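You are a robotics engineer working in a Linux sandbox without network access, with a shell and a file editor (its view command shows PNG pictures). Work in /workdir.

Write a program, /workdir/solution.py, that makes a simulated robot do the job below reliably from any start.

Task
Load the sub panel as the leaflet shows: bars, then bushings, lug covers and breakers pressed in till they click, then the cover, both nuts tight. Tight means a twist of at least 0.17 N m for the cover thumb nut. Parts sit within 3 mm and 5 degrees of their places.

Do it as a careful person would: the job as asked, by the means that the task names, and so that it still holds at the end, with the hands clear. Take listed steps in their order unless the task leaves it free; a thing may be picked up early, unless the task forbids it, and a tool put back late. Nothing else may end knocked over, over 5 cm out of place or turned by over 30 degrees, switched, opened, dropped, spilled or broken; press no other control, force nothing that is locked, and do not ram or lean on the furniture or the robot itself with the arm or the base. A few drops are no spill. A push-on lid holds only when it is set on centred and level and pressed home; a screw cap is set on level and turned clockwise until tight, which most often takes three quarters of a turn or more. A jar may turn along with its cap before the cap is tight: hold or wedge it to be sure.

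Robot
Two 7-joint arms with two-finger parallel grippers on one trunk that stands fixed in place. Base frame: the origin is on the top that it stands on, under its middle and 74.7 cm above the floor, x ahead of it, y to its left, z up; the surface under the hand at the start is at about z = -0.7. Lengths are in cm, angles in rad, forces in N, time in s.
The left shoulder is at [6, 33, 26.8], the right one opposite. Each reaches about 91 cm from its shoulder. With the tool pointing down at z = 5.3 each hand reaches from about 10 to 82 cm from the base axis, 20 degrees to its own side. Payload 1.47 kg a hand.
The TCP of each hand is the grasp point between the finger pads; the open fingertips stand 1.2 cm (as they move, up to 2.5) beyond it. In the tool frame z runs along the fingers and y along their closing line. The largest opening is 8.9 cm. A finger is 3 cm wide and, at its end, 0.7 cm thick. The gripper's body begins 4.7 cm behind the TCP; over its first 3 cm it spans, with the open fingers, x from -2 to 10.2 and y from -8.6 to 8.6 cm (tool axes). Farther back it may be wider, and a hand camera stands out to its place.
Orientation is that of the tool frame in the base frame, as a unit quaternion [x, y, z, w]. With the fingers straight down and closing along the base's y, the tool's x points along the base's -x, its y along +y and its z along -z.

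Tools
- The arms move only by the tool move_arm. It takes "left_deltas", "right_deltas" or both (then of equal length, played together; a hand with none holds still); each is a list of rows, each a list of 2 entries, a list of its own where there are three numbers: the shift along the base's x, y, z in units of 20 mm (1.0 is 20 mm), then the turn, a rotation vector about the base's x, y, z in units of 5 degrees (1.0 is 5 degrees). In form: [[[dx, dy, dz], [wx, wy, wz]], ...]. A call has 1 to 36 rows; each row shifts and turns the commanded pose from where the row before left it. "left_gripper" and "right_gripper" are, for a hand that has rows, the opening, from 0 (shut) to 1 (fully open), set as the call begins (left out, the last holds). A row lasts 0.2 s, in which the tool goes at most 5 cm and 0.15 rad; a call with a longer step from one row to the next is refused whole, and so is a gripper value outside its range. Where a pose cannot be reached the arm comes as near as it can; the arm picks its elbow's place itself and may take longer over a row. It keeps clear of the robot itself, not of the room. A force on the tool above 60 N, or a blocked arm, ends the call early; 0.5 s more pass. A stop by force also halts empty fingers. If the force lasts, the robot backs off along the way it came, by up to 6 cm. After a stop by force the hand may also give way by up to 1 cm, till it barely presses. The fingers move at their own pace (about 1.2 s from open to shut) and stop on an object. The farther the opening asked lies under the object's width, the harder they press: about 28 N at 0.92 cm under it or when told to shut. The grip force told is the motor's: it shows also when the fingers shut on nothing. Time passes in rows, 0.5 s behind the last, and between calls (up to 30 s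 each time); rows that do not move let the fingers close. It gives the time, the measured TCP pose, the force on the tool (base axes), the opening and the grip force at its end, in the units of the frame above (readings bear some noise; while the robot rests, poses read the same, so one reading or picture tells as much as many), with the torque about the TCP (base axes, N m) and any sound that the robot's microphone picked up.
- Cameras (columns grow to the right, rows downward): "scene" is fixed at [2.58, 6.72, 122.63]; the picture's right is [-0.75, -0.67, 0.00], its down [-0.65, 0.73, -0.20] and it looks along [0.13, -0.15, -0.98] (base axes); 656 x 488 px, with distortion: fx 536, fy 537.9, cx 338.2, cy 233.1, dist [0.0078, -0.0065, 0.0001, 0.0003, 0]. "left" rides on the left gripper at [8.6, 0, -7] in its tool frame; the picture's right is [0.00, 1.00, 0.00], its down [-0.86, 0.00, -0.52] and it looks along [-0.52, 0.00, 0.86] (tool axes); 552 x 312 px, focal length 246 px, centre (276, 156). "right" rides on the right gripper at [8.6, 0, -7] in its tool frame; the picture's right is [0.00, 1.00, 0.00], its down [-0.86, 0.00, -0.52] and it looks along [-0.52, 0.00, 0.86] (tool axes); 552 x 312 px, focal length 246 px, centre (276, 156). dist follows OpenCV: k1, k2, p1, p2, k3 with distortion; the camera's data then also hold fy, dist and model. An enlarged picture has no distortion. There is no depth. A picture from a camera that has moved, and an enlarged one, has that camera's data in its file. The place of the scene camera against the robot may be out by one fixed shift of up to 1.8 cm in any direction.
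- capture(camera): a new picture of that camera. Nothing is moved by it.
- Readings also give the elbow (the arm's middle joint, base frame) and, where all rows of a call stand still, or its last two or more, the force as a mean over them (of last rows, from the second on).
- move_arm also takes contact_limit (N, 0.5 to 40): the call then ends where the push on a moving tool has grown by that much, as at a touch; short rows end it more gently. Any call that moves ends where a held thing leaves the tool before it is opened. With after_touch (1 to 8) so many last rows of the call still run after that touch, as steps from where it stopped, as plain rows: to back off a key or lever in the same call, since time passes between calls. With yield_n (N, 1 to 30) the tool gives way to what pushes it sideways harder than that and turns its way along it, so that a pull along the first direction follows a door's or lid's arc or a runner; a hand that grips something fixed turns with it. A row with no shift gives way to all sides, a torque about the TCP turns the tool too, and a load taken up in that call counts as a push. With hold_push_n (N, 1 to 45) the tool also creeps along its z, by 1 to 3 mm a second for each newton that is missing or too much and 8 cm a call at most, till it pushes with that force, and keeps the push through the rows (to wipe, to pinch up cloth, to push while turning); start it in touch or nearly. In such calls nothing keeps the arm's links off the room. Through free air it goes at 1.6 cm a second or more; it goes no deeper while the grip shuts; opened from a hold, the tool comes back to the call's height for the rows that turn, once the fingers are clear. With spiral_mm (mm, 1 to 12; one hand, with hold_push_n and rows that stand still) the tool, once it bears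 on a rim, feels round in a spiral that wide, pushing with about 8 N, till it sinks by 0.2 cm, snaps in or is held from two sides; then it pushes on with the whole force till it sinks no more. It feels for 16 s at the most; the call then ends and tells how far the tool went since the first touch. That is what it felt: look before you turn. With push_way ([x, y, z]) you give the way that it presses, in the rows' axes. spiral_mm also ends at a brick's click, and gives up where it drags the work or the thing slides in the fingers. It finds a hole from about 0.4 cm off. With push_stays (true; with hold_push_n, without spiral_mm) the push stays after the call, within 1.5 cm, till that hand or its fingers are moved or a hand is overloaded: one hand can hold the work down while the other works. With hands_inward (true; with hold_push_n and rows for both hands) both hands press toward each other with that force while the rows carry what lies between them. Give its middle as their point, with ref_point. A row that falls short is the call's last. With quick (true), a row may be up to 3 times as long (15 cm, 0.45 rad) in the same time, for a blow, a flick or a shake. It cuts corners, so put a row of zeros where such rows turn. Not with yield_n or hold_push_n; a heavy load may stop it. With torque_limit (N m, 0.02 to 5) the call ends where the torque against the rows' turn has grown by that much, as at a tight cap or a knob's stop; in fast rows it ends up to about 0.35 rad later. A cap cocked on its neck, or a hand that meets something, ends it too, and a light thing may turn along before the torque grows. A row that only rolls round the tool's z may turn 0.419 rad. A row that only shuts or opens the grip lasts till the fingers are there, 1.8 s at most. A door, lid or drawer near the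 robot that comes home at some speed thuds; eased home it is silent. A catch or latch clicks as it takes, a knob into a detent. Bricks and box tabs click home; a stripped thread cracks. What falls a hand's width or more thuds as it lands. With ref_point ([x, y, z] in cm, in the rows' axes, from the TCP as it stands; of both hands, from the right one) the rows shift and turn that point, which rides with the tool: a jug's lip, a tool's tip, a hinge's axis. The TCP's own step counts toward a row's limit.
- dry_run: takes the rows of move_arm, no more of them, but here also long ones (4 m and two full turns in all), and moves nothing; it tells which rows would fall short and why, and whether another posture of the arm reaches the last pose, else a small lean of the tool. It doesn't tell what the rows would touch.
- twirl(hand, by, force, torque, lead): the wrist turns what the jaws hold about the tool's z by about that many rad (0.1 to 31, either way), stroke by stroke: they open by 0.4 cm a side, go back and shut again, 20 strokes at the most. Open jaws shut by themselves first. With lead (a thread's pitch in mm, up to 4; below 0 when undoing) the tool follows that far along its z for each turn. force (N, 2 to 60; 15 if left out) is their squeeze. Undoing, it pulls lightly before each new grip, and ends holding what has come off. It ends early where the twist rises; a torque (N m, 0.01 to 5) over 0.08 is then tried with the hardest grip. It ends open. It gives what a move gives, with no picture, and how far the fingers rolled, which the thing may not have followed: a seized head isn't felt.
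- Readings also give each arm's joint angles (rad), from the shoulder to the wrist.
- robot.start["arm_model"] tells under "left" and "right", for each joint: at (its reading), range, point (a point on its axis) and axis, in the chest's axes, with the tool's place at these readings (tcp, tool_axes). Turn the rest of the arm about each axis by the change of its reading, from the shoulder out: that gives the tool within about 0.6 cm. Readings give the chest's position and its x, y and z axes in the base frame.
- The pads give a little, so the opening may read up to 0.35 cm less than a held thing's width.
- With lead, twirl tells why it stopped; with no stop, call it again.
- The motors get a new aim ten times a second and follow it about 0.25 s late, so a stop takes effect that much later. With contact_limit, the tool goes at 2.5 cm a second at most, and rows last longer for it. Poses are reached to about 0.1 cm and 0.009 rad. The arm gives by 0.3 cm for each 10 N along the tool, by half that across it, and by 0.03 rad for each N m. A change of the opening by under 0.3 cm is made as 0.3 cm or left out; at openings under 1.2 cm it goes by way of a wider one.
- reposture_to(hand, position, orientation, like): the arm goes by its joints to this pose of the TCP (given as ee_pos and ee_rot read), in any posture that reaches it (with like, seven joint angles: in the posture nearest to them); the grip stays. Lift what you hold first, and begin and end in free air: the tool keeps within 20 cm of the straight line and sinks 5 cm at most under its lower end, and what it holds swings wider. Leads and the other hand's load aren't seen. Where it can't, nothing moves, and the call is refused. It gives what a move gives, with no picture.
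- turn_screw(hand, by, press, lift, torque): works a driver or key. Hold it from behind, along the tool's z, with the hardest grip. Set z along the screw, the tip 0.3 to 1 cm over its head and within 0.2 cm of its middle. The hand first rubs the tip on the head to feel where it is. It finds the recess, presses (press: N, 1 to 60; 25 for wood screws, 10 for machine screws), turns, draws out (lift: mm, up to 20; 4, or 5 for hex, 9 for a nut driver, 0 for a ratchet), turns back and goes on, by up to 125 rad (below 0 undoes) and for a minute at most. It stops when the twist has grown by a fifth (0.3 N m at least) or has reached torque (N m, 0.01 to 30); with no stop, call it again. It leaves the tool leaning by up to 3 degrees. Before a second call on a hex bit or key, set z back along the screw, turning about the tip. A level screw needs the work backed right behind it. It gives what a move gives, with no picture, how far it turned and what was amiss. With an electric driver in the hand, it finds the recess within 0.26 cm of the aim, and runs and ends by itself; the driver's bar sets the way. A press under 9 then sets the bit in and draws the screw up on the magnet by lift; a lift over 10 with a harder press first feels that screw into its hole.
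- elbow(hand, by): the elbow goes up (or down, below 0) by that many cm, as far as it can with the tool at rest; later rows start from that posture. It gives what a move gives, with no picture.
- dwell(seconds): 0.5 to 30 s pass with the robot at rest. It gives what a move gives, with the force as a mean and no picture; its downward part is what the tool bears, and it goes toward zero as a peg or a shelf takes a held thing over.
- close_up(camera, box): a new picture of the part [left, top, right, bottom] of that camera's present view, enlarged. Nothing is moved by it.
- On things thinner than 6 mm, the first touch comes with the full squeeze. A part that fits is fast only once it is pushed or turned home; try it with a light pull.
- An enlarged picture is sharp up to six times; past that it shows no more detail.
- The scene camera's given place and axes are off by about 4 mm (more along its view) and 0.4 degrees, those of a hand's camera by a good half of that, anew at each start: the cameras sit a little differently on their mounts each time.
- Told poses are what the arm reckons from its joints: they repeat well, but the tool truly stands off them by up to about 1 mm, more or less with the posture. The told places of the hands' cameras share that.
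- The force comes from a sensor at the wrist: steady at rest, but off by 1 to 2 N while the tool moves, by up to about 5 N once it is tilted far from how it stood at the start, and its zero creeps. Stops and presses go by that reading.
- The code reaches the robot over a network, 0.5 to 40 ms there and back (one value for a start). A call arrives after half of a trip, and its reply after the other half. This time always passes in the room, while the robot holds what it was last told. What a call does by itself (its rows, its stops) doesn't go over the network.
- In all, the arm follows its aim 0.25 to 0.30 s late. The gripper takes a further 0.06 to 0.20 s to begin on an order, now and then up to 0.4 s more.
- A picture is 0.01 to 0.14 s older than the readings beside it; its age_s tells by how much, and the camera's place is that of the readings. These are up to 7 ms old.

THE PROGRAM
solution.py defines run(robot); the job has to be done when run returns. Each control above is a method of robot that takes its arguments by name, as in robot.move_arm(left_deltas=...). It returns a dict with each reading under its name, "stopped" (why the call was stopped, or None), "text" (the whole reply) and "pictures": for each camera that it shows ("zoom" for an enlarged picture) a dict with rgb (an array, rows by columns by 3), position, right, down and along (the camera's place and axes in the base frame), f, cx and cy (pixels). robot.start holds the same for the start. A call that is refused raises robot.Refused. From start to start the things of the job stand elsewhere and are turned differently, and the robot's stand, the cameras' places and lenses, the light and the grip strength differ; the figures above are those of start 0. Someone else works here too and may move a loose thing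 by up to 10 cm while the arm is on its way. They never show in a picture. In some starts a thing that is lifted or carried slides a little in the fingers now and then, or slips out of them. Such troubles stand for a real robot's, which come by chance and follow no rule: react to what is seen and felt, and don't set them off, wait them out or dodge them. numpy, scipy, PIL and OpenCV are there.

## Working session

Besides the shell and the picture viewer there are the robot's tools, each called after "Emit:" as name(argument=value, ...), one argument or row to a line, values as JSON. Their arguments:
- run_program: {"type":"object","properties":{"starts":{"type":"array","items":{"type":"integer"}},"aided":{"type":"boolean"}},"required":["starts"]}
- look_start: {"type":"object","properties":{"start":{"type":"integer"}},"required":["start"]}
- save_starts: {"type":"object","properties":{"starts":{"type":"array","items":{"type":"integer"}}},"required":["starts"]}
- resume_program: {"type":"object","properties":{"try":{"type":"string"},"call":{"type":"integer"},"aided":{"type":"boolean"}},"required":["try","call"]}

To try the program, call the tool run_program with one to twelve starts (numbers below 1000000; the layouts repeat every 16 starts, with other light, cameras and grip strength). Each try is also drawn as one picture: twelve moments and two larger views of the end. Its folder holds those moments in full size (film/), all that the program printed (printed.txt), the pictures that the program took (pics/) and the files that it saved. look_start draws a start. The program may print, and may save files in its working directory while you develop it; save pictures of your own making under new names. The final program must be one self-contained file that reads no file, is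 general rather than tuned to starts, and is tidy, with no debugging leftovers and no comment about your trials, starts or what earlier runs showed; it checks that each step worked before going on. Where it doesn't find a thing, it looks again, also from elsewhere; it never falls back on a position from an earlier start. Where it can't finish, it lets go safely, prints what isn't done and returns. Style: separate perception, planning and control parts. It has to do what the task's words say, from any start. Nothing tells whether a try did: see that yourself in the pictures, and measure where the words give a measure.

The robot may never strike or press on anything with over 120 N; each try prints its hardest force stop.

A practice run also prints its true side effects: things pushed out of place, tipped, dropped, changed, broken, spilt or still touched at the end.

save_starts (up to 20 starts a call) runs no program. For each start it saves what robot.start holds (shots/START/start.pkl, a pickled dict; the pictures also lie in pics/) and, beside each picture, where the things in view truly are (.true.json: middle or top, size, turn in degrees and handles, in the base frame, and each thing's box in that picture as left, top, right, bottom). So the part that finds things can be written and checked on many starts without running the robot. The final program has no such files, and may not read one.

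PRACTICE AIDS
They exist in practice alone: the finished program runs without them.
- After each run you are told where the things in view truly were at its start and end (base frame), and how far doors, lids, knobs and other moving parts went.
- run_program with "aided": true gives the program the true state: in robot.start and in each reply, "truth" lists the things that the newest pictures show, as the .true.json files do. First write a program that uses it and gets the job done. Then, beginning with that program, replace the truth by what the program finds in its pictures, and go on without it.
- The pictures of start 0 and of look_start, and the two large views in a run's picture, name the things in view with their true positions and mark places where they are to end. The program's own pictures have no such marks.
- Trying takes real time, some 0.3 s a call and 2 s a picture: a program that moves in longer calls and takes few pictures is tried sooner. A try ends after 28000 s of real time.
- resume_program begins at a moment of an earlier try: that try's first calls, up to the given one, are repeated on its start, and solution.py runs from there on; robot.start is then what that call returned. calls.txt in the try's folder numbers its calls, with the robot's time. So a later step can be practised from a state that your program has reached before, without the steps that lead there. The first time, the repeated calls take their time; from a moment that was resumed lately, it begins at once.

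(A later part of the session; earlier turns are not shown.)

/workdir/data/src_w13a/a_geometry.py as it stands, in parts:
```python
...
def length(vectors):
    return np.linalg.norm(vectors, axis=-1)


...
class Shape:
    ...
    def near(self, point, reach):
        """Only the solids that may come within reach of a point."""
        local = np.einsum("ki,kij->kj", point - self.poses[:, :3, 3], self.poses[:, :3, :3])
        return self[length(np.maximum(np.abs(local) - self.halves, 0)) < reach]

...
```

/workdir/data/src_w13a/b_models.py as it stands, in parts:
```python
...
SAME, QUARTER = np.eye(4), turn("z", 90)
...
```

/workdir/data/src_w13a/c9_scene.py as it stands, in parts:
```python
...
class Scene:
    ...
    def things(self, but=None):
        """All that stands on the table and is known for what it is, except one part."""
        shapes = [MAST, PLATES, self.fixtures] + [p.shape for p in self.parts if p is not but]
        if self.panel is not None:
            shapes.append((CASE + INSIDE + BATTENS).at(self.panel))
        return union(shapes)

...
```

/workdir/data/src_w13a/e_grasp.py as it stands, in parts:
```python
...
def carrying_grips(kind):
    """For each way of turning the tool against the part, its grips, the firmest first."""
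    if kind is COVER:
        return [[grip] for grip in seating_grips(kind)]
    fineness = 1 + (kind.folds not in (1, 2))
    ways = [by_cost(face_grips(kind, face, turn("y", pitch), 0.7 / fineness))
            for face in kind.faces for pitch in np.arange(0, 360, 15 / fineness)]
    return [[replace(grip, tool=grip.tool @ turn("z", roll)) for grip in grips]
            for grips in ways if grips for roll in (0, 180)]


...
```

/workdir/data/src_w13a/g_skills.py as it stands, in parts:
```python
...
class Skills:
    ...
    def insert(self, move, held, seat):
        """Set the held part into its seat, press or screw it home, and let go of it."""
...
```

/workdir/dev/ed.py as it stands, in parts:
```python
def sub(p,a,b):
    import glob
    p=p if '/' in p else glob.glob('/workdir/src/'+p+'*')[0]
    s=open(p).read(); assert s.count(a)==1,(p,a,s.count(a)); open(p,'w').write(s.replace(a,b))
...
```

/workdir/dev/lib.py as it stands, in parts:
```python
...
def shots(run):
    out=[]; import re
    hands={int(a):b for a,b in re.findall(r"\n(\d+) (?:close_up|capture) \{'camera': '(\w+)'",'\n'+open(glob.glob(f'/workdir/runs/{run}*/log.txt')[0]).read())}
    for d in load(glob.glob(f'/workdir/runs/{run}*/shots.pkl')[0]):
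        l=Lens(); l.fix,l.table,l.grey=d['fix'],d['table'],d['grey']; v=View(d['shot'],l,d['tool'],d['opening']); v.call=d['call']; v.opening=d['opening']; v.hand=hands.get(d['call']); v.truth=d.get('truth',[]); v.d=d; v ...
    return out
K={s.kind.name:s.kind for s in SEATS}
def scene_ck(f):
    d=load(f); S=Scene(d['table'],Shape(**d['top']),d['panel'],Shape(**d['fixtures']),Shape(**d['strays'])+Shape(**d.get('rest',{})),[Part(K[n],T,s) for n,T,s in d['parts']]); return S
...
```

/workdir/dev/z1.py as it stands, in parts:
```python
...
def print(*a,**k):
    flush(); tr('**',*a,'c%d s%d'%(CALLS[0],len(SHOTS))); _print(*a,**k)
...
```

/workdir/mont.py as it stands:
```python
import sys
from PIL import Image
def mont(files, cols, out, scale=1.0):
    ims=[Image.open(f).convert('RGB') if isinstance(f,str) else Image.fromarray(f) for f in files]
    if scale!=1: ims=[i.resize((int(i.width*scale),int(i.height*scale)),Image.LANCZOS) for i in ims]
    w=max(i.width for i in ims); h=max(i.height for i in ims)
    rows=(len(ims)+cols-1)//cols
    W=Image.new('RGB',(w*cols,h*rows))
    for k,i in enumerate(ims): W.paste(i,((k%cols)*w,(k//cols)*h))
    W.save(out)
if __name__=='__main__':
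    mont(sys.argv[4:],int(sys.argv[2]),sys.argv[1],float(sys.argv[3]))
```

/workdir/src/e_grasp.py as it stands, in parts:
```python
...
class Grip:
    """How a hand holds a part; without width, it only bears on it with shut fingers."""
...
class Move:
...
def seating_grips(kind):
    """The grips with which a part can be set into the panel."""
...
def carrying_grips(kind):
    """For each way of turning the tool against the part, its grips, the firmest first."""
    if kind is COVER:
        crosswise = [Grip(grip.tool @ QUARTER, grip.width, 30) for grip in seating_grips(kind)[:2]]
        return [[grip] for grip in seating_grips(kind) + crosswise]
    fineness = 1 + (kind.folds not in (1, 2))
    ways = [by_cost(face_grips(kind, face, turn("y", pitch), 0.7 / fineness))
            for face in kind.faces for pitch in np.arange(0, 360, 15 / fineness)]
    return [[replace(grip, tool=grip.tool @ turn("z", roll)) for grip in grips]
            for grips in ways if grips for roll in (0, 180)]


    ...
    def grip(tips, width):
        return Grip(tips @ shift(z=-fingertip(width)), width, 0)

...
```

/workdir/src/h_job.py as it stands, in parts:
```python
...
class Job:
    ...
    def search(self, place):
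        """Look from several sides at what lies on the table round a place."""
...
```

```bash
cd /workdir && python3 - <<'E'
import sys; sys.path.insert(0,'dev')
from ed import *
sub('e_','''        crosswise = [Grip(grip.tool @ QUARTER, grip.width, 30) for grip in seating_grips(kind)[:2]]
        return [[grip] for grip in seating_grips(kind) + crosswise]
''','''        return [[grip] for grip in seating_grips(kind)]
''')
import glob,re,collections,numpy as np
D=collections.defaultdict(list); H=collections.defaultdict(list)
for f in sorted(glob.glob('runs/0[456]*/trace.txt')):
    if int(f.split('/')[1][:3])<50: continue
    for l in open(f):
        m=re.match(r'([\w ]+?) (left|right) ',l)
        if m and not l.startswith(' '): k=m.group(1)
        m=re.match(r'  shows (\w+) \[(.*?)\] ([\d.]+)',l)
        if m: D[k].append((m.group(1)=='True',*map(float,m.group(2).split()),float(m.group(3))))
        m=re.match(r'  inhand \[.*?\] \[.*?\] ([\d.]+)',l)
        if m: H[k].append(float(m.group(1)))
for k,v in D.items():
    v=np.array(v); print(k,len(v),int((v[:,0]==0).sum()),'xy',np.sort(np.hypot(v[:,1],v[:,2]))[-3:].round(2),'z',np.sort(abs(v[:,3]))[-3:],'sup',np.sort(v[:,4])[:4],'inhand',np.sort(H[k])[:4])
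E
cat src/c1_vision.py
```

```text
neutral bar 25 0 xy [0.09 0.09 0.1 ] z [0.   0.01 0.01] sup [0.84 0.85 0.86 0.87] inhand [0.8  0.82 0.82 0.83]
ground bar 24 0 xy [0.09 0.1  0.14] z [0.01 0.01 0.01] sup [0.39 0.87 0.88 0.89] inhand [0.53 0.79 0.82 0.84]
bushing 52 0 xy [0.09 0.1  0.1 ] z [0.01 0.01 0.01] sup [0.57 0.6  0.64 0.64] inhand [0.61 0.65 0.65 0.7 ]
lug cover 52 0 xy [0.09 0.09 0.15] z [0.01 0.01 0.01] sup [0.72 0.73 0.79 0.82] inhand [0.68 0.75 0.76 0.77]
60 A breaker 23 0 xy [0.06 0.07 0.08] z [0.02 0.02 0.02] sup [0.63 0.67 0.7  0.71] inhand [0.66 0.69 0.72 0.73]
20 A breaker 22 0 xy [0.07 0.07 0.08] z [0.02 0.02 0.02] sup [0.76 0.76 0.79 0.8 ] inhand [0.66 0.7  0.72 0.74]
15 A breaker 44 0 xy [0.09 0.1  0.15] z [0.01 0.02 0.02] sup [0.63 0.64 0.66 0.67] inhand [0.56 0.59 0.6  0.62]
30 A breaker 22 0 xy [0.06 0.08 0.08] z [0.03 0.03 0.03] sup [0.7  0.75 0.77 0.78] inhand [0.75 0.76 0.77 0.8 ]
GFI breaker 20 0 xy [0.06 0.07 0.1 ] z [0.01 0.02 0.02] sup [0.78 0.81 0.82 0.82] inhand [0.68 0.72 0.73 0.75]
cover 23 0 xy [0.13 0.14 0.18] z [0.08 0.1  0.12] sup [0.81 0.85 0.87 0.88] inhand [0.23 0.28 0.42 0.59]
thumb nut 42 0 xy [0.16 0.16 0.19] z [0.01 0.01 0.01] sup [0.76 0.77 0.77 0.78] inhand [0.79 0.81 0.86 0.86]
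# =============================================================================
# Perception: pictures, and models fitted to their edges
# =============================================================================

class Lens:
    """What is learnt of one camera: how it sits on its hand, and how it shows colours."""

    def __init__(self):
        self.fix = np.eye(4)
        self.table, self.grey = np.array([-0.15, -0.25]), np.zeros(2)

    @property
    def contrast(self):
        return length(self.table - self.grey)

    def learn_colours(self, views):
        """Most of what shows over the work area is either green table or grey."""
        area = np.stack(np.meshgrid(np.arange(15, 60), np.arange(-50, 50), 0), -1).reshape(-1, 3)
        colours = np.concatenate([v.colours(area[v.sees(area)]) for v in views
                                  if v.lens is self and v.sees(area).any()])
        tints = tint(colours[(colours.max(1) > 40) & (colours.max(1) < 240)])
        is_table = tints.sum(1) < np.percentile(tints.sum(1), 60)
        for _ in range(5):
            self.table, self.grey = (np.median(tints[k], axis=0) for k in (is_table, ~is_table))
            is_table = length(tints - self.table) < length(tints - self.grey)


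class View:
    """A picture from a hand's camera, and where it was taken from."""

    def __init__(self, shot, lens, tool, opening, posture=None):
        self.rgb, self.lens, self.tool, self.posture = shot["rgb"], lens, tool, posture
        self.told = shift(*shot["position"])
        axes = np.transpose([shot["right"], shot["down"], shot["along"]])
        self.told[:3, :3] = Rotation.from_matrix(axes).as_matrix()
        self.focal, self.centre = shot["f"], np.array([shot["cx"], shot["cy"]]) - 0.5
        self.fingers = fingers_shape(opening).grown(0.15).at(tool)

    @property
    def camera(self):
        return self.told @ self.lens.fix

    @property
    def eye(self):
        return self.camera[:3, 3]

    @property
    @lru_cache(maxsize=16)
    def smooth(self):
        return cv2.GaussianBlur(self.rgb.astype(np.float32), (0, 0), 0.8)

    @cached_property
    def grain(self):
        """The slope that a faint edge has to beat."""
        return 2.5 * float(np.median(length(self.smooth[::3, 2:] - self.smooth[::3, :-2]))) + 2

    @property
    @lru_cache(maxsize=16)
    def edge_field(self):
        """For each pixel the direction across its edge, as a vector of twice the angle."""
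        dx, dy = (cv2.Sobel(self.smooth, -1, *order) / 4 for order in ((1, 0), (0, 1)))
        xx, yy, xy = ((a * b).sum(2) for a, b in ((dx, dx), (dy, dy), (dx, dy)))
        return np.dstack([xx - yy, 2 * xy]) / (xx + yy + 2 * self.grain ** 2)[..., None]

    def blurred_edges(self, width):
        return cv2.GaussianBlur(self.edge_field, (0, 0), width) * max(1, 0.8 * width)

    def project(self, points):
        camera = self.camera
        local = (points - camera[:3, 3]) @ camera[:3, :3]
        return self.centre + self.focal * local[..., :2] / np.maximum(local[..., 2:], 1e-3)

    def rays(self, pixels):
        local = (pixels - self.centre) / self.focal
        return np.concatenate([local, np.ones_like(local[..., :1])], -1) @ self.camera[:3, :3].T

    def scale(self, point):
        """Pixels to the cm at a point."""
        return self.focal / max(1.0, (point - self.eye) @ self.camera[:3, 2])

    def frames(self, pixels, border=3):
        return ((pixels > border) & (pixels < np.array(self.rgb.shape[1::-1]) - border - 1)).all(-1)

    def sees(self, points, blockers=Shape()):
        seen = self.frames(self.project(points))
        seen[seen] = ~(self.fingers + blockers).hides(self.eye, points[seen])
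        return seen

    def colours(self, points):
        return sample(self.rgb, self.project(points)[None])[0].astype(float)

    def covered(self, shape):
        """A mask of the pixels that the solids cover."""
        mask, camera = np.zeros(self.rgb.shape[:2], np.uint8), self.camera
        for k, half in enumerate(shape.halves):
            points = shape[k].skin(max(half.min(), half.max() / 4))
            points = points[(points - camera[:3, 3]) @ camera[:3, 2] > 2]
            if len(points):
                cv2.fillConvexPoly(mask, cv2.convexHull(np.int32(self.project(points))), 1)
        return mask.astype(bool)

    @cached_property
    def bare_colour(self):
        """The colour of the bare table here, or None if too little of it shows."""
        colours = self.smooth[::3, ::3].reshape(-1, 3)
        bare = length(tint(colours) - self.lens.table) < 0.3 * self.lens.contrast
        return np.median(colours[bare], axis=0) if bare.mean() > 0.03 else None

    @cached_property
    def clutter(self):
        """0 where the picture shows bare table, 1 where it shows anything else."""
        if self.bare_colour is None:
            return np.ones(self.rgb.shape[:2], np.float32)
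        off = length(tint(self.smooth) - tint(self.bare_colour)) / self.lens.contrast
        dark = 1 - 2 * self.smooth[..., 1] / self.bare_colour[1]
        robot = self.covered(self.fingers + MAST + COLUMNS)
        return np.maximum.reduce([2.5 * off - 0.6, 3 * dark - 0.7, robot]).clip(0, 1).astype("f4")

    def likeness(self, points, paint):
        """From 0 to 1, how much each point looks like the paint."""
        hue, saturation, lightness = PAINTS[paint]
        colours = self.colours(points)
        balanced = np.float32(colours / np.exp(np.insert(self.lens.grey, 1, 0)))
        hues, saturations, _ = cv2.cvtColor(balanced[None], cv2.COLOR_RGB2HSV)[0].T
        chroma = saturations * np.exp(1j * np.radians(hues - hue))
        off = np.hypot((chroma.real - saturation) / (0.11 + 0.12 * saturation),
                       chroma.imag / (0.11 + 0.05 * saturation))
        if self.bare_colour is not None:
            light = np.log((colours.max(1) + 1) / self.bare_colour[1])
            off = np.hypot(off, (np.maximum(light, -0.8) - lightness) / (0.5 + saturation))
        glare = 0.4 * (colours[:, 1] > 235)
        return np.maximum(np.exp(-off ** 2 / 2), glare) * sample(self.clutter, self.project(points)[None])[0]


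def tint(rgb):
    """Red and blue against green, on a scale that brightness does not change."""
    logs = np.log(rgb + 6.0)
    return logs[..., ::2] - logs[..., 1:2]


def sample(image, pixels):
    """The image between its pixels, at an array (rows, columns, 2) of places."""
    return cv2.remap(image, pixels.astype(np.float32), None, cv2.INTER_LINEAR,
                     borderMode=cv2.BORDER_REPLICATE)


def edge_normals(view, points, tangents):
    """Where edge points show in the view, and the direction across each edge."""
    pixels = view.project(points)
    along = view.project(points + 0.05 * tangents) - pixels
    along /= length(along)[..., None] + 1e-9
    return pixels, along[..., ::-1] * (1, -1)


def visible_edges(view, shape, pose, blockers, spacing):
    """Edge points and their directions, in the shape's frame, that the view shows."""
    points, tangents = shape.outline(moved(inverse(pose), view.eye[None])[0], spacing)
    seen = view.sees(moved(pose, points), blockers)
    return points[seen], tangents[seen]


def nearest_edges(view, pixels, normals, reach):
    """How far along its normal the likeliest edge lies from each pixel, and how clear it is."""
    steps = np.arange(-int(2 * reach) - 3, int(2 * reach) + 4) / 2
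    line = pixels[:, None] + steps[:, None] * normals[:, None]
    aside = normals[:, None, ::-1] * (1.5, -1.5)
    profile = sum(sample(view.smooth, line + k * aside) for k in (-1, 0, 1)) / 3
    slope = length(profile[:, 4:] - profile[:, :-4])
    before, here, after = slope[:, :-2], slope[:, 1:-1], slope[:, 2:]
    clear = np.where((here >= before) & (here > after), here ** 2 / (here ** 2 + view.grain ** 2), 0)
    best = np.argmax(clear * here ** 0.3 * np.exp(-(steps[3:-3] / reach) ** 2), axis=1)
    before, here, after, clear = (a[np.arange(len(best)), best] for a in (before, here, after, clear))
    between = 0.25 * (after - before) / np.maximum(2 * here - before - after, 1e-6)
    return steps[3:-3][best] + np.clip(between, -0.25, 0.25), clear


def edge_equations(view, pose, points, tangents, reach):
    """For each edge point: its miss in pixels, its weight, and how pose and lens move it."""
    placed, camera = moved(pose, points), view.camera
    pixels, normals = edge_normals(view, placed, tangents @ pose[:3, :3].T)
    misses, clear = nearest_edges(view, pixels, normals, reach)
    local = (placed - camera[:3, 3]) @ camera[:3, :3]
    across = np.concatenate([normals, -(normals * local[:, :2] / local[:, 2:]).sum(1)[:, None]], 1)
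    across *= view.focal / local[:, 2:]
    pull = across @ camera[:3, :3].T
    by_pose = np.concatenate([pull, np.cross(placed - pose[:3, 3], pull)], 1)
    by_lens = -np.concatenate([across, np.cross(local, across)], 1)
    return misses, clear, by_pose, by_lens


def robust_step(slopes, misses, weights, reach, drift, leeway):
    """The step that explains the misses best, where going far beyond the leeway costs."""
    step, stiffness = np.zeros(len(leeway)), 1 / np.maximum(leeway, 1e-5) ** 2
    for width in (reach, reach / 2, reach / 3):
        trust = weights / (1 + ((misses - slopes @ step) / width) ** 2) ** 2
        normal = slopes.T @ (slopes * trust[:, None]) + np.diag(stiffness)
        step = np.linalg.solve(normal, slopes.T @ (trust * misses) - stiffness * drift)
    return step


def fit(shape, pose, views, leeway, blockers=Shape(), reach=0.4, spacing=0.3, frame=SAME):
    """Draw a pose onto the edges in the views, from up to about reach cm away.

    The leeway tells how far it may go along and about each axis of the frame.
    Gives the pose and the share of its edges that the views bear out.
    """
    prior, support, axes = pose, 0.0, np.kron(np.eye(2), frame[:3, :3])
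    for stage, share in enumerate((1, 0.7, 0.5, 0.35, 0.25, 0.15, 0.1)):
        if stage in (0, 3):
            edges = [(v, *visible_edges(v, shape, pose, blockers, spacing)) for v in views]
            edges = [e for e in edges if len(e[1]) > 3]
        if not edges:
            return pose, 0.0
        scales = np.array([view.scale(pose[:3, 3]) for view, _, _ in edges])
        reaches = np.maximum(1.5, max(0.04, share * reach) * scales)
        rows = [edge_equations(v, pose, p, t, r) for (v, p, t), r in zip(edges, reaches)]
        misses, clear, slopes, _ = map(np.concatenate, zip(*rows))
        pose = nudged(pose, axes @ robust_step(slopes @ axes, misses, clear, np.mean(reaches),
                                               gap(prior, pose) @ axes, np.array(leeway, float)))
        allowed = np.repeat(np.maximum(1.3, 0.045 * scales), [len(p) for _, p, _ in edges])
        support = float(np.mean(clear * (np.abs(misses) < allowed)))
    return pose, support


def edge_evidence(shape, poses, views, blockers=Shape(), blur=0.15, spacing=0.5):
    """How well the views bear out each edge point, at each of many poses near the first."""
    evidence = [np.zeros((len(poses), 1))]
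    for view in views:
        points, tangents = visible_edges(view, shape, poses[0], blockers, spacing)
        if len(points) < 4:
            continue
        doubled = view.blurred_edges(round(max(0.6, blur * view.scale(poses[0][:3, 3])), 1))
        pixels, n = edge_normals(view, moved(poses, points),
                                 tangents @ np.swapaxes(poses[:, :3, :3], 1, 2))
        found = sample(doubled, pixels)
        evidence.append((found[..., 0] * (n[..., 0] ** 2 - n[..., 1] ** 2)
                         + found[..., 1] * 2 * n[..., 0] * n[..., 1]) * view.frames(pixels))
    return np.hstack(evidence)


def search(shape, pose, views, scatter, blockers=Shape(), blur=0.3, spacing=0.5, frame=SAME):
    """The best pose among random ones about a guess, drawn ever closer."""
    guesses, axes = pose[None], np.kron(np.eye(2), frame[:3, :3])
    for share in (1, 0.4, 0.15):
        steps = (RANDOM.uniform(-share, share, (700, 6)) * scatter) @ axes.T
        steps[0] = 0
        poses = guesses[np.arange(len(steps)) % len(guesses)].copy()
        poses[:, :3, :3] = Rotation.from_rotvec(steps[:, 3:]).as_matrix() @ poses[:, :3, :3]
        poses[:, :3, 3] += steps[:, :3]
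        scores = edge_evidence(shape, poses, views, blockers, blur * share ** 0.5, spacing).sum(1)
        guesses = poses[np.argsort(-scores)[:6]]
    return guesses[0]


def pad_edges(view):
    """The edges of the open fingers' pads that the view shows, in the tool's frame."""
    points, tangents = PADS.outline(moved(inverse(view.tool), view.eye[None])[0], 0.6)
    seen = view.frames(view.project(moved(view.tool, points))) & (points[:, 2] > -2.4)
    return points[seen], tangents[seen]


def calibrate(pose, stations):
    """Fit the panel's pose together with the way each camera sits on its hand.

    Each station holds the views from one posture, in which the arm may be a little off.
    The panel shows how a camera is turned; the open fingers beside it show where it is.
    """
    fits = [fit(PANEL, search(PANEL, pose, views, (0.8, 0.8, 0.8, 0, 0, 0.015), blur=0.4, spacing=1.2),
                views, (1, 1, 1, 0.1, 0.1, 0.1), spacing=0.8) for views in stations]
    stations = [views for views, (_, support) in zip(stations, fits) if support > 0.5]
    if len(stations) < 4:
        raise Trouble("the panel does not show clearly")
    offsets = np.array([gap(pose, seen)[:3] for seen, support in fits if support > 0.5])
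    lenses = list(dict.fromkeys(views[0].lens for views in stations))
    leeway = np.array([9, 9, 9, 0, 0, 1] + [0.3, 0.3, 0.3, 0.01, 0.01, 0.01] * len(lenses)
                      + [0.05] * offsets.size)

    def equations(view, owner, edges, reach, station=None):
        misses, clear, by_pose, by_lens = edge_equations(
            view, owner, *edges, max(1.5, reach * view.scale(owner[:3, 3])))
        slopes = ([by_pose * (station is not None)] + [by_lens * (k is view.lens) for k in lenses]
                  + [by_pose[:, :3] * (k == station) for k in range(len(stations))])
        return np.hstack(slopes), misses, clear

    for stage, reach in enumerate((0.3, 0.25, 0.4, 0.3, 0.2, 0.15, 0.1, 0.1)):
        rows = []
        for station, views in enumerate(stations):
            seen = shift(*offsets[station]) @ pose
            for view in views:
                edges, pads = visible_edges(view, PANEL, seen, Shape(), 0.6), pad_edges(view)
                if len(edges[0]) > 3:
                    rows.append(equations(view, seen, edges, reach, station))
                if len(pads[0]) > 3 and stage > 1:
                    rows.append(equations(view, view.tool, pads, reach))
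        drift = np.concatenate([np.zeros(6), *(gap(SAME, k.fix) for k in lenses), *offsets])
        step = robust_step(*map(np.concatenate, zip(*rows)), 25 * reach, drift, leeway)
        pose, offsets = nudged(pose, step[:6]), offsets + step[-offsets.size:].reshape(-1, 3)
        for lens, change in zip(lenses, step[6:-offsets.size].reshape(-1, 6)):
            lens.fix = lens.fix @ twist(change)
    return pose
```

```bash
cd /workdir && grep -n -B5 -E 'shows True \[[^]]*\] 0.39' runs/0[56]*/trace.txt | cut -c1-260; grep -n -E 'inhand \[[^]]*\] \[[^]]*\] 0\.(2|3|4)' runs/0[56]*/trace.txt | cut -c1-200; grep -n -A12 'def shows_at' src/c*.py; grep -v -e '^  seen' -e '^  inhand' -e '^    ' -e '^  search' -e '^  review' runs/061_start103/trace.txt | cut -c1-140 | head -50 | grep -v '\[\]$'
```

```text
runs/061_start103/trace.txt-6-  shows True [0.01 0.04 -0.00] 0.89 s78 [('[-0.0 0.0 -0.0]', 0)]
runs/061_start103/trace.txt-7-ground bar right SEAT from [60.2 -33.1 0.4] up1.0 w1.1 tilt0 cost9 c157 t366
runs/061_start103/trace.txt-8-  seen [0.09 -0.14 -0.12] [-0 0 -0] s79  [0.01 0.00 -0.01]0.92 [-0.00 0.00 0.00]0.74 [0.05 -0.14 -0.00]0.49
runs/061_start103/trace.txt-9-  inhand [0.00 -0.07 -0.00] [2.1 0.0 0.0] 0.53 s83 panel [0.02 -0.02 -0.02] 0.66
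runs/061_start103/trace.txt-10-    [0.02,-0.04>1.13] 1.09/4 1.08/4 1.08/4 0.97/5 0.84/5 0.84/5 0.72/5 0.55/5 0.52/5 0.42/4 0.30/5 0.30/5 0.18/5 0.09/5 -0.03/5 | -0.01/0
runs/061_start103/trace.txt:11:  shows True [0.01 -0.09 0.00] 0.39 s85 []
runs/053_start41/trace.txt:108:  inhand [0.28 0.23 0.54] [-6.3 -0.2 3.4] 0.42 s294 panel [0.00 0.00 0.00] 0.00
runs/060_start96/trace.txt:82:  inhand [-0.25 0.19 -0.74] [-8.3 -0.1 2.7] 0.23 s193
runs/061_start104/trace.txt:176:  inhand [0.06 0.68 1.34] [-16.4 -0.0 0.8] 0.28 s492
src/c2_table.py:242:def shows_at(kind, pose, view, blockers):
src/c2_table.py-243-    """Whether the view shows a part at that pose."""
src/c2_table.py-244-    seen, support = fit(kind.shape, pose, [view], (0.1, 0.1, 0.02, 0, 0, 0), blockers, 0.25, 0.2)
src/c2_table.py-245-    return support > 0.3 and length(gap(pose, seen)) < 0.25
src/c2_table.py-246-
src/c2_table.py-247-
src/c2_table.py-248-def find_in_hand(kind, pose, view, blockers):
src/c2_table.py-249-    """The pose of a held part, which may have slid and turned between the pads, and its support.
src/c2_table.py-250-
src/c2_table.py-251-    One view tells little of depth and pitch, so the fits are kept close to their guesses.
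src/c2_table.py-252-    """
src/c2_table.py-253-    slew = 0.03 * (kind.folds in (1, 2))
src/c2_table.py-254-    droop = 0.3 if kind is COVER else slew
neutral bar right SEAT from [31.4 -47.3 0.1] up1.0 w1.1 tilt0 cost13 c123 t287
  shows True [0.01 0.04 -0.00] 0.89 s78 [('[-0.0 0.0 -0.0]', 0)]
ground bar right SEAT from [60.2 -33.1 0.4] up1.0 w1.1 tilt0 cost9 c157 t366
bushing right SEAT from [36.1 20.2 0.7] up1.0 w2.9 tilt0 cost8 c203 t457
  shows True [-0.03 0.00 0.00] 0.68 s92 [('[-0.0 -0.0 0.1]', 0)]
bushing left to [46 24]up1 from [11.3 24.1 0.7] up1.0 w2.9 tilt45 cost20 c257 t549
bushing left SEAT from [46.0 24.0 0.7] up1.0 w2.9 tilt10 cost10 c288 t619
  shows True [-0.01 0.01 -0.01] 0.71 s103 [('[-0.1 0.0 0.1]', 0)]
lug cover right SEAT from [46.7 -7.2 0.6] up1.0 w2.1 tilt10 cost8 c349 t724
   heard: thud c375
** DROP at [-12.5 2.8] z13
** Looking again: dropped. c376 s108
  spot [40 11 1] [2] c420 s124+4 t840 [36.4 11.0 2.6] tilt90 sup0.87 [('lug cover', 90)]
lug cover left to [46 1]up1 from [41.7 -1.9 0.6] up1.0 w0.0 tilt0 cost10 c420 t910
  spot [46 1 1] [2] c483 s147+4 t1013 [46.0 0.5 0.5] tilt0 sup0.89 [('lug cover', 0)]
lug cover left SEAT from [46.0 0.5 0.5] up1.0 w2.1 tilt10 cost12 c483 t1013
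  shows True [0.01 -0.01 0.00] 0.98 s157 [('[0.0 0.0 0.1]', 0)]
lug cover left to [37 10]up-0 from [36.4 11.0 2.6] up-0.0 w0.0 tilt28 cost20 c528 t1140
  spot [40 11 1] [2] c590 s177+4 t1243 [36.6 10.9 2.7] tilt90 sup0.89 [('lug cover', 90)]
lug cover left to [37 11]up-0 from [36.6 10.9 2.7] up-0.0 w0.0 tilt28 cost19 c590 t1280
  spot [40 11 1] [2] c653 s200+4 t1380 [36.7 10.4 2.7] tilt90 sup0.87 [('lug cover', 90)]
lug cover left to [37 10]up0 from [36.7 10.4 2.7] up0.0 w0.0 tilt28 cost19 c653 t1423
  spot [40 11 1] [2] c715 s223+4 t1522 [37.0 10.1 2.6] tilt90 sup0.84 [('lug cover', 90)]
  spot [30 8 7] [5] c833 s263+4 t1794 [37.1 10.0 2.6] tilt180 sup0.71 [('lug cover', 90)]
  spot [37 10 3] [2] c847 s267+4 t1817 [37.0 10.0 2.7] tilt90 sup0.85 [('lug cover', 90)]
  spot [30 8 7] [5] c948 s303+4 t2036 [37.1 10.0 2.5] tilt180 sup0.73 [('lug cover', 90)]
  spot [37 10 3] [2] c962 s307+4 t2063 [37.0 10.0 2.6] tilt90 sup0.83 [('lug cover', 90)]
** STUCK no hand can get hold of the lug cover c962 s311
60 A breaker left to [9 -20]up0 from [19.9 -18.6 2.1] up0.0 w7.6 tilt0 cost18 c962 t2113
60 A breaker left to [46 24]up1 from [12.0 -18.0 2.1] up0.0 w7.6 tilt45 cost13 c987 t2169
60 A breaker left SEAT from [46.0 24.0 2.8] up1.0 w4.4 tilt0 cost3 c1013 t2211
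  shows True [0.06 -0.00 -0.02] 0.81 s325 [('[-0.1 -0.0 0.1]', 0)]
20 A breaker left to [46 24]up1 from [49.3 -19.0 0.8] up0.0 w7.6 tilt30 cost19 c1054 t2276
20 A breaker left SEAT from [46.0 24.0 2.8] up1.0 w4.4 tilt0 cost7 c1079 t2315
  shows True [0.01 -0.01 -0.01] 0.92 s336 [('[-0.1 -0.0 0.1]', 0)]
15 A breaker right to [50 -24]up1 from [37.1 -22.2 0.6] up-0.0 w7.6 tilt45 cost15 c1123 t2382
15 A breaker right SEAT from [50.0 -24.0 2.8] up1.0 w4.4 tilt0 cost7 c1153 t2421
  shows True [-0.01 0.04 -0.01] 0.77 s347 [('[-0.0 0.0 0.1]', 0)]
30 A breaker left to [50 2]up1 from [14.8 -6.8 2.0] up0.0 w7.6 tilt30 cost15 c1196 t2478
30 A breaker left SEAT from [50.0 2.0 2.8] up1.0 w4.4 tilt0 cost5 c1230 t2520
```

```bash
cd /workdir && cat dev/sh.py; python3 dev/sh.py 061_start103 79 80 81 82 83 85; python3 - <<'E'
import sys; sys.path.insert(0,'/workdir/dev')
from lib import *
V=shots('061_start103')
for i in range(77,93):
    print(i,V[i].call,[(t['centre'],t.get('turn'),t.get('tilt')) for t in V[i].truth if 'ground' in t['name']])
E
```

```text
from lib import *
V=shots(sys.argv[1]); D=load(glob.glob(f'/workdir/runs/{sys.argv[1]}*/shots.pkl')[0]); ims=[]
for i in map(int,sys.argv[2:]):
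    items=[(PANEL if n=='panel' else K[n].shape,T) for n,T in D[i].get('fits',[])]
    im=overlay(V[i],items,union(s.at(T) for s,T in items if s is not PANEL).grown(-0.03),1,0.2); cv2.putText(im,str(i),(4,14),0,0.5,(255,255,0),1); ims.append(im)
while len(ims)%min(3,len(ims)): ims.append(ims[0]*0)
c=min(3,len(ims)); cv2.imwrite('/workdir/pics/a.png',np.vstack([np.hstack(ims[k:k+c]) for k in range(0,len(ims),c)])[...,::-1])
77 149 [([60.3, -33.2, 0.3], None, 0)]
78 157 [([60.3, -33.2, 0.3], None, 0)]
79 162 [([60.3, -33.2, 0.3], None, 0)]
80 165 [([60.3, -33.2, 0.3], None, 0)]
81 168 [([59.8, -38.9, 0.3], None, 0)]
82 173 [([59.8, -38.9, 0.3], None, 0)]
83 179 [([24.7, 3.4, 7.1], None, 0)]
84 180 [([24.7, 3.4, 7.1], None, 0)]
85 203 [([25.5, 5.8, 4.0], None, 107)]
86 208 [([25.5, 5.8, 4.0], None, 107)]
87 211 [([25.5, 5.8, 4.0], None, 107)]
88 214 [([25.5, 5.8, 4.0], None, 107)]
89 217 [([25.5, 5.8, 4.0], None, 107)]
90 224 [([25.5, 5.8, 4.0], None, 107)]
91 225 [([25.5, 5.8, 4.0], None, 107)]
92 257 [([25.5, 5.8, 4.0], None, 107)]
```

View /workdir/pics/a.png

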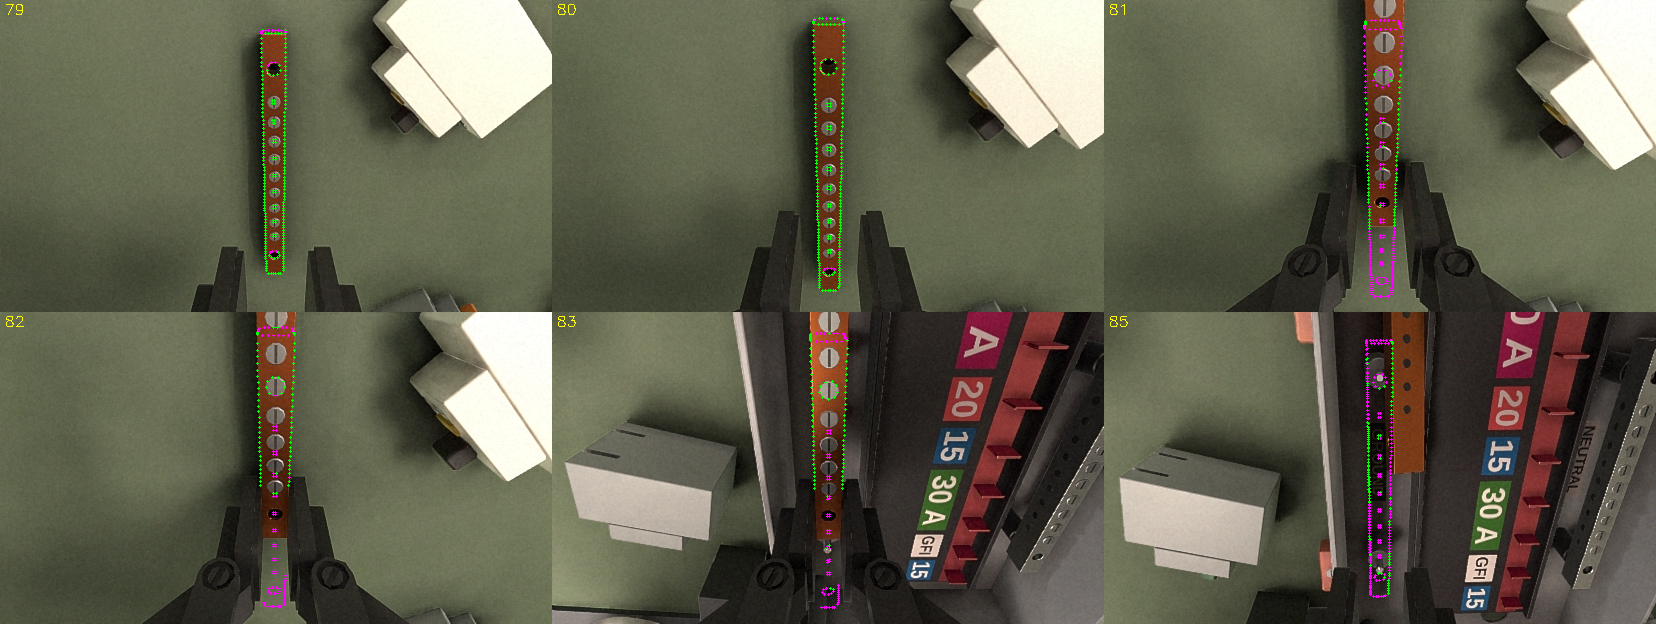

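```bash
cd /workdir && sed -n 150,264p src/c2_table.py; python3 - <<'E'
import glob,re,collections,numpy as np
D=collections.defaultdict(list)
for f in sorted(glob.glob('runs/0[456]*/trace.txt')):
    if int(f.split('/')[1][:3])<50: continue
    for l in open(f):
        m=re.match(r'([\w ]+?) (left|right) ',l)
        if m and not l.startswith(' '): k=m.group(1)
        if l.startswith('  seen'):
            s=re.findall(r'\](\d\.\d\d)',l)
            if len(s)==3: D[k].append((float(s[2]),float(s[0]),f.split('/')[1][:3]+'/'+f.split('start')[1].split('/')[0],re.search(r's(\d+)',l).group(1)))
for k,v in D.items(): print(k,len(v),np.median([a[0] for a in v]),sorted(v)[:5])
E
ls runs/0[56]*/shots.pkl | wc -l; df -h /workdir | tail -1
```

```text
def leeway_of(kind, pose):
    """How far a fit may move a lying part; only one that lies flat is sure to stay level."""
    if kind is COVER or np.abs(pose[2, :3]).max() < 0.9995:
        return np.array([1, 1, 0.5, 0.1, 0.1, 0.3])
    return np.array([1, 1, 0.1, 0, 0, 0.3])


def merits(kind, poses, views, blockers):
    """How far the edges speak for each of some rival poses; each view may be a little off."""
    def evidence(pose, view):
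        if len(views) > 1 and view.scale(pose[:3, 3]) > 16:
            pose, _ = fit(kind.shape, pose, [view], (0.05, 0.05, 0.05, 0, 0, 0), blockers, 0.3)
        return edge_evidence(kind.shape, pose[None], [view], blockers, 0.03, 0.2)[0] - 0.2

    found = [np.concatenate([evidence(pose, view) for view in views] + [[0]]) for pose in poses]
    return np.array([e.sum() for e in found]) / max(map(len, found))


def judge(kind, pose, views, blockers, trust=0.0, doubt=0.0):
    """Fit a lying part near a pose, and tell which of its lookalike poses it is in.

    Trust speaks for the given one, doubt against any that is unusual. Gives the pose,
    and from 0 to 1 how well its edges and its colours show.
    """
    leeway = leeway_of(kind, pose)
    pose, _ = fit(kind.shape, pose, views, leeway, blockers, 0.6)
    poses, edges = zip(*[fit(kind.shape, twin, views, leeway, blockers, 0.25)
                         for twin in kind.lookalikes(pose)])
    colours = [paint_match(kind, p, views, blockers) for p in poses]
    favours = [doubt * kind.is_usual(p) + trust * (p is poses[0]) for p in poses]
    best = np.argmax(merits(kind, poses, views, blockers) + colours + favours)
    return poses[best], edges[best], colours[best]


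def sightings(chart, kinds, known):
    """Likely poses for parts of these kinds, which are all of one size: (score, kind, pose)."""
    found = []
    for attitude in kinds[0].rests:
        lying = kinds[0].lying(attitude)
        body = kinds[0].shape[0].at(lying)
        height = body.skin(0.5)[:, 2].max()
        if body.rounds[0] and abs(attitude[2, 2]) < 0.5:
            height *= 0.7
        for outline, spot in chart.matches(kinds[0].shape.at(lying), height, known, len(kinds) + 6):
            if outline < 0.35:
                break
            pose, least = spot @ lying, 0.3 if outline < 0.8 else 0.15
            views, blockers = showing(chart.views, pose[:3, 3], 7), known.near(pose[:3, 3], 12)
            for kind in dict.fromkeys(kinds):
                if max(paint_match(kind, p, views, blockers) for p in kind.lookalikes(pose)[:2]) > least:
                    fitted, edges, colours = judge(kind, pose, views, blockers, doubt=0.3)
                    if edges > 0.3 and colours > least:
                        found.append((outline + edges + colours + 0.3 * kind.is_usual(fitted),
                                      kind, fitted))
    return sorted(found, key=lambda f: -f[0])


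def find_parts(chart, kinds, known):
    """Poses on the table for as many of the listed kinds as show: a list of (kind, pose)."""
    placed = []
    for size in sorted({kind.size for kind in kinds}, reverse=True):
        wanted = [kind for kind in kinds if kind.size == size]
        for score, kind, pose in sightings(chart, wanted, known):
            body = kind.shape[0].at(pose).grown(-0.4).skin(1.0)
            if kind in wanted and score > 1.9 and known.distance(body).min() > -0.1:
                wanted.remove(kind)
                placed.append((kind, pose))
                known = known + kind.shape.at(pose)
    return placed


def recognise(kind, pose, view, blockers):
    """The pose of the part that should lie close to a pose, and how like each kind of its size it looks."""
    guess = search(kind.shape, pose, [view], (1.5, 1.5, 0, 0, 0, 2 / length(kind.corners).max()),
                   blockers, 0.2, 0.3)
    trust = 0.05 if pose[2, 2] > 0.9 else 0.2
    stayed, strayed = (judge(kind, p, [view], blockers, trust) for p in (pose, guess))
    seen, edges, _ = strayed if sum(strayed[1:]) > sum(stayed[1:]) + 0.1 else stayed
    looks = {rival: paint_match(rival, seen, [view], blockers) for rival in KINDS if rival.size == kind.size}
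    if edges < 0.4 or edges + max(looks.values()) < 0.65:
        raise Lost(f"the {kind.name} is not where it was")
    if seen[2, :3] @ pose[2, :3] < 0.5:
        raise Lost(f"the {kind.name} seems to lie on another face")
    return kind.nearest_spin(seen, pose), looks


def pinpoint(kind, pose, views, blockers):
    """The exact pose of a lying part; it takes more than one view to tell its height."""
    leeway = np.append((1, 1, len(views) > 1), leeway_of(kind, pose)[3:] / 3)
    return kind.nearest_spin(fit(kind.shape, pose, views, leeway, blockers, 0.25, 0.2)[0], pose)


def shows_at(kind, pose, view, blockers):
    """Whether the view shows a part at that pose."""
    seen, support = fit(kind.shape, pose, [view], (0.1, 0.1, 0.02, 0, 0, 0), blockers, 0.25, 0.2)
    return support > 0.3 and length(gap(pose, seen)) < 0.25


def find_in_hand(kind, pose, view, blockers):
    """The pose of a held part, which may have slid and turned between the pads, and its support.

    One view tells little of depth and pitch, so the fits are kept close to their guesses.
    """
    slew = 0.03 * (kind.folds in (1, 2))
    droop = 0.3 if kind is COVER else slew
    pivot = view.tool @ shift(z=1.2)
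    shape = kind.shape.at(inverse(pivot) @ pose)
    guesses = [search(shape, pivot, [view], (x, y, z, droop, pitch, slew), blockers, 0.08, 0.2, view.tool)
               for x, y, z, pitch in ((0, 0, 0, 0), (0.1, 0.1, 1.0, 0), (0.8, 0.1, 1.0, 0.3))]
    fits = [fit(shape, guess, [view], (0.008, 0.008, 0.008, slew, 0.003 * (kind is COVER), slew), blockers,
                0.15, 0.15, view.tool) for guess in guesses]
    seen, support = fits[np.argmax(np.subtract([support for _, support in fits], (0, 0.12, 0.2)))]
    return seen @ inverse(pivot) @ pose, support


39
/dev/vda        252G   17G   65G  20% /Traceback (most recent call last):
  File "<stdin>", line 10, in <module>
NameError: name 'k' is not defined
```

```bash
cd /workdir && cat > dev/t_chk.py <<'E'
# collect the views used by the sight checks, with fitted pose, blockers and truth
from lib import *
import re,os
out=[]
for f in sorted(glob.glob('/workdir/runs/0[56]*/shots.pkl')):
    run=f.split('/')[-2]
    if not os.path.exists(f'/workdir/runs/{run}/trace.txt'): continue
    cks=sorted(int(re.search(r'ck_(\d+)',c).group(1)) for c in glob.glob(f'/workdir/runs/{run}/ck_[0-9]*.pkl'))
    if len(cks)<8: continue
    V=shots(run); items=[]
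    for l in open(f'/workdir/runs/{run}/trace.txt'):
        m=re.match(r'  (seen|inhand|shows) .*? s(\d+)',l)
        if not m: continue
        i=int(m.group(2))
        if m.group(1)=='seen':
            tags=['first','mid','low','grip']
            if len(re.findall(r'\](\d\.\d\d)',l))!=3: continue
        else: tags=[m.group(1)]
        for j,tag in enumerate(tags):
            v=V[i+j]; fits=v.d.get('fits')
            if not fits: continue
            name,pose=fits[0]; ck=max(c for c in cks if c<=v.call); S=scene_ck(f'/workdir/runs/{run}/ck_{ck}.pkl')
            if tag=='first': me=min((p for p in S.parts if not p.seated),key=lambda p:length(p.middle-(pose@K[name].middle)[:3,3])); idx=S.parts.index(me)
            mid=(pose@K[name].middle)[:3,3]
            bl=S.things(S.parts[idx]).near(mid,20)
            err=min([length(np.array(t['centre'])-mid) for t in v.truth],default=99)
            d={k:v.d[k] for k in ('shot','fix','table','grey','tool','opening')}
            items.append(dict(run=run,n=i+j,tag=tag,name=name,pose=pose,bl=vars(bl),err=err,d=d))
    os.makedirs('/workdir/data/chk',exist_ok=True); pickle.dump(items,open(f'/workdir/data/chk/{run}.pkl','wb')); del V
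    print(run,len(items),[(t['n'],t['tag'],t['name'][:6],round(t['err'],1)) for t in items if t['err']>0.8][:8],flush=True)
E
time python3 dev/t_chk.py 2>&1 | cut -c1-250
```

```text
052_start27 32 []
052_start28 32 [(89, 'low', 'thumb ', 99), (90, 'grip', 'thumb ', 99), (104, 'first', 'neutra', 99), (105, 'mid', 'neutra', 99), (106, 'low', 'neutra', 99), (107, 'grip', 'neutra', 99), (109, 'first', 'neutra', 99), (110, 'mid', 'neutra', 99)]
053_start33 144 []
053_start41 137 []
053_start43 147 [(130, 'mid', '20 A b', np.float64(9.0)), (131, 'low', '20 A b', np.float64(9.0)), (132, 'grip', '20 A b', np.float64(9.1))]
053_start44 127 []
053_start45 62 []
053_start46 119 [(197, 'inhand', 'thumb ', 99), (200, 'first', 'thumb ', 99), (201, 'mid', 'thumb ', 99), (202, 'low', 'thumb ', 99), (203, 'grip', 'thumb ', 99)]
053_start47 131 []
053_start53 36 []
054_start50 45 []
054_start66 49 [(356, 'mid', 'thumb ', np.float64(7.8)), (357, 'low', 'thumb ', np.float64(8.7)), (358, 'grip', 'thumb ', np.float64(8.7))]
054_start69 55 [(101, 'mid', 'thumb ', np.float64(5.7)), (102, 'low', 'thumb ', np.float64(5.8)), (103, 'grip', 'thumb ', np.float64(5.7))]
059_start85 145 []
059_start89 135 []
060_start100 127 []
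060_start102 123 []
060_start106 123 []
060_start96 128 [(193, 'inhand', 'cover', np.float64(2.8))]
060_start97 119 []
060_start98 139 []
060_start99 135 [(271, 'inhand', 'thumb ', 99), (273, 'shows', 'thumb ', 99), (274, 'first', 'thumb ', 99), (275, 'mid', 'thumb ', 99), (276, 'low', 'thumb ', 99), (277, 'grip', 'thumb ', 99)]
061_start103 110 [(81, 'low', 'ground', np.float64(5.7)), (82, 'grip', 'ground', np.float64(5.5)), (83, 'inhand', 'ground', np.float64(5.6)), (85, 'shows', 'ground', np.float64(8.1))]
061_start104 205 [(492, 'inhand', 'cover', np.float64(0.9)), (516, 'grip', 'cover', np.float64(0.8))]
061_start107 185 [(124, 'first', 'lug co', 99), (125, 'mid', 'lug co', 99), (126, 'low', 'lug co', 99), (127, 'grip', 'lug co', 99), (128, 'inhand', 'lug co', 99), (130, 'shows', 'lug co', 99), (131, 'first', 'lug co', 99), (132, 'mid', 'lug co', 99)
061_start108 147 []
061_start109 170 []
061_start110 178 [(80, 'mid', 'ground', np.float64(8.3)), (81, 'low', 'ground', np.float64(8.3)), (82, 'grip', 'ground', np.float64(8.3)), (425, 'first', 'thumb ', 99), (426, 'mid', 'thumb ', 99), (427, 'low', 'thumb ', 99)]
061_start111 129 []
real	0m20.968s
user	0m5.823s
sys	0m3.686s
```

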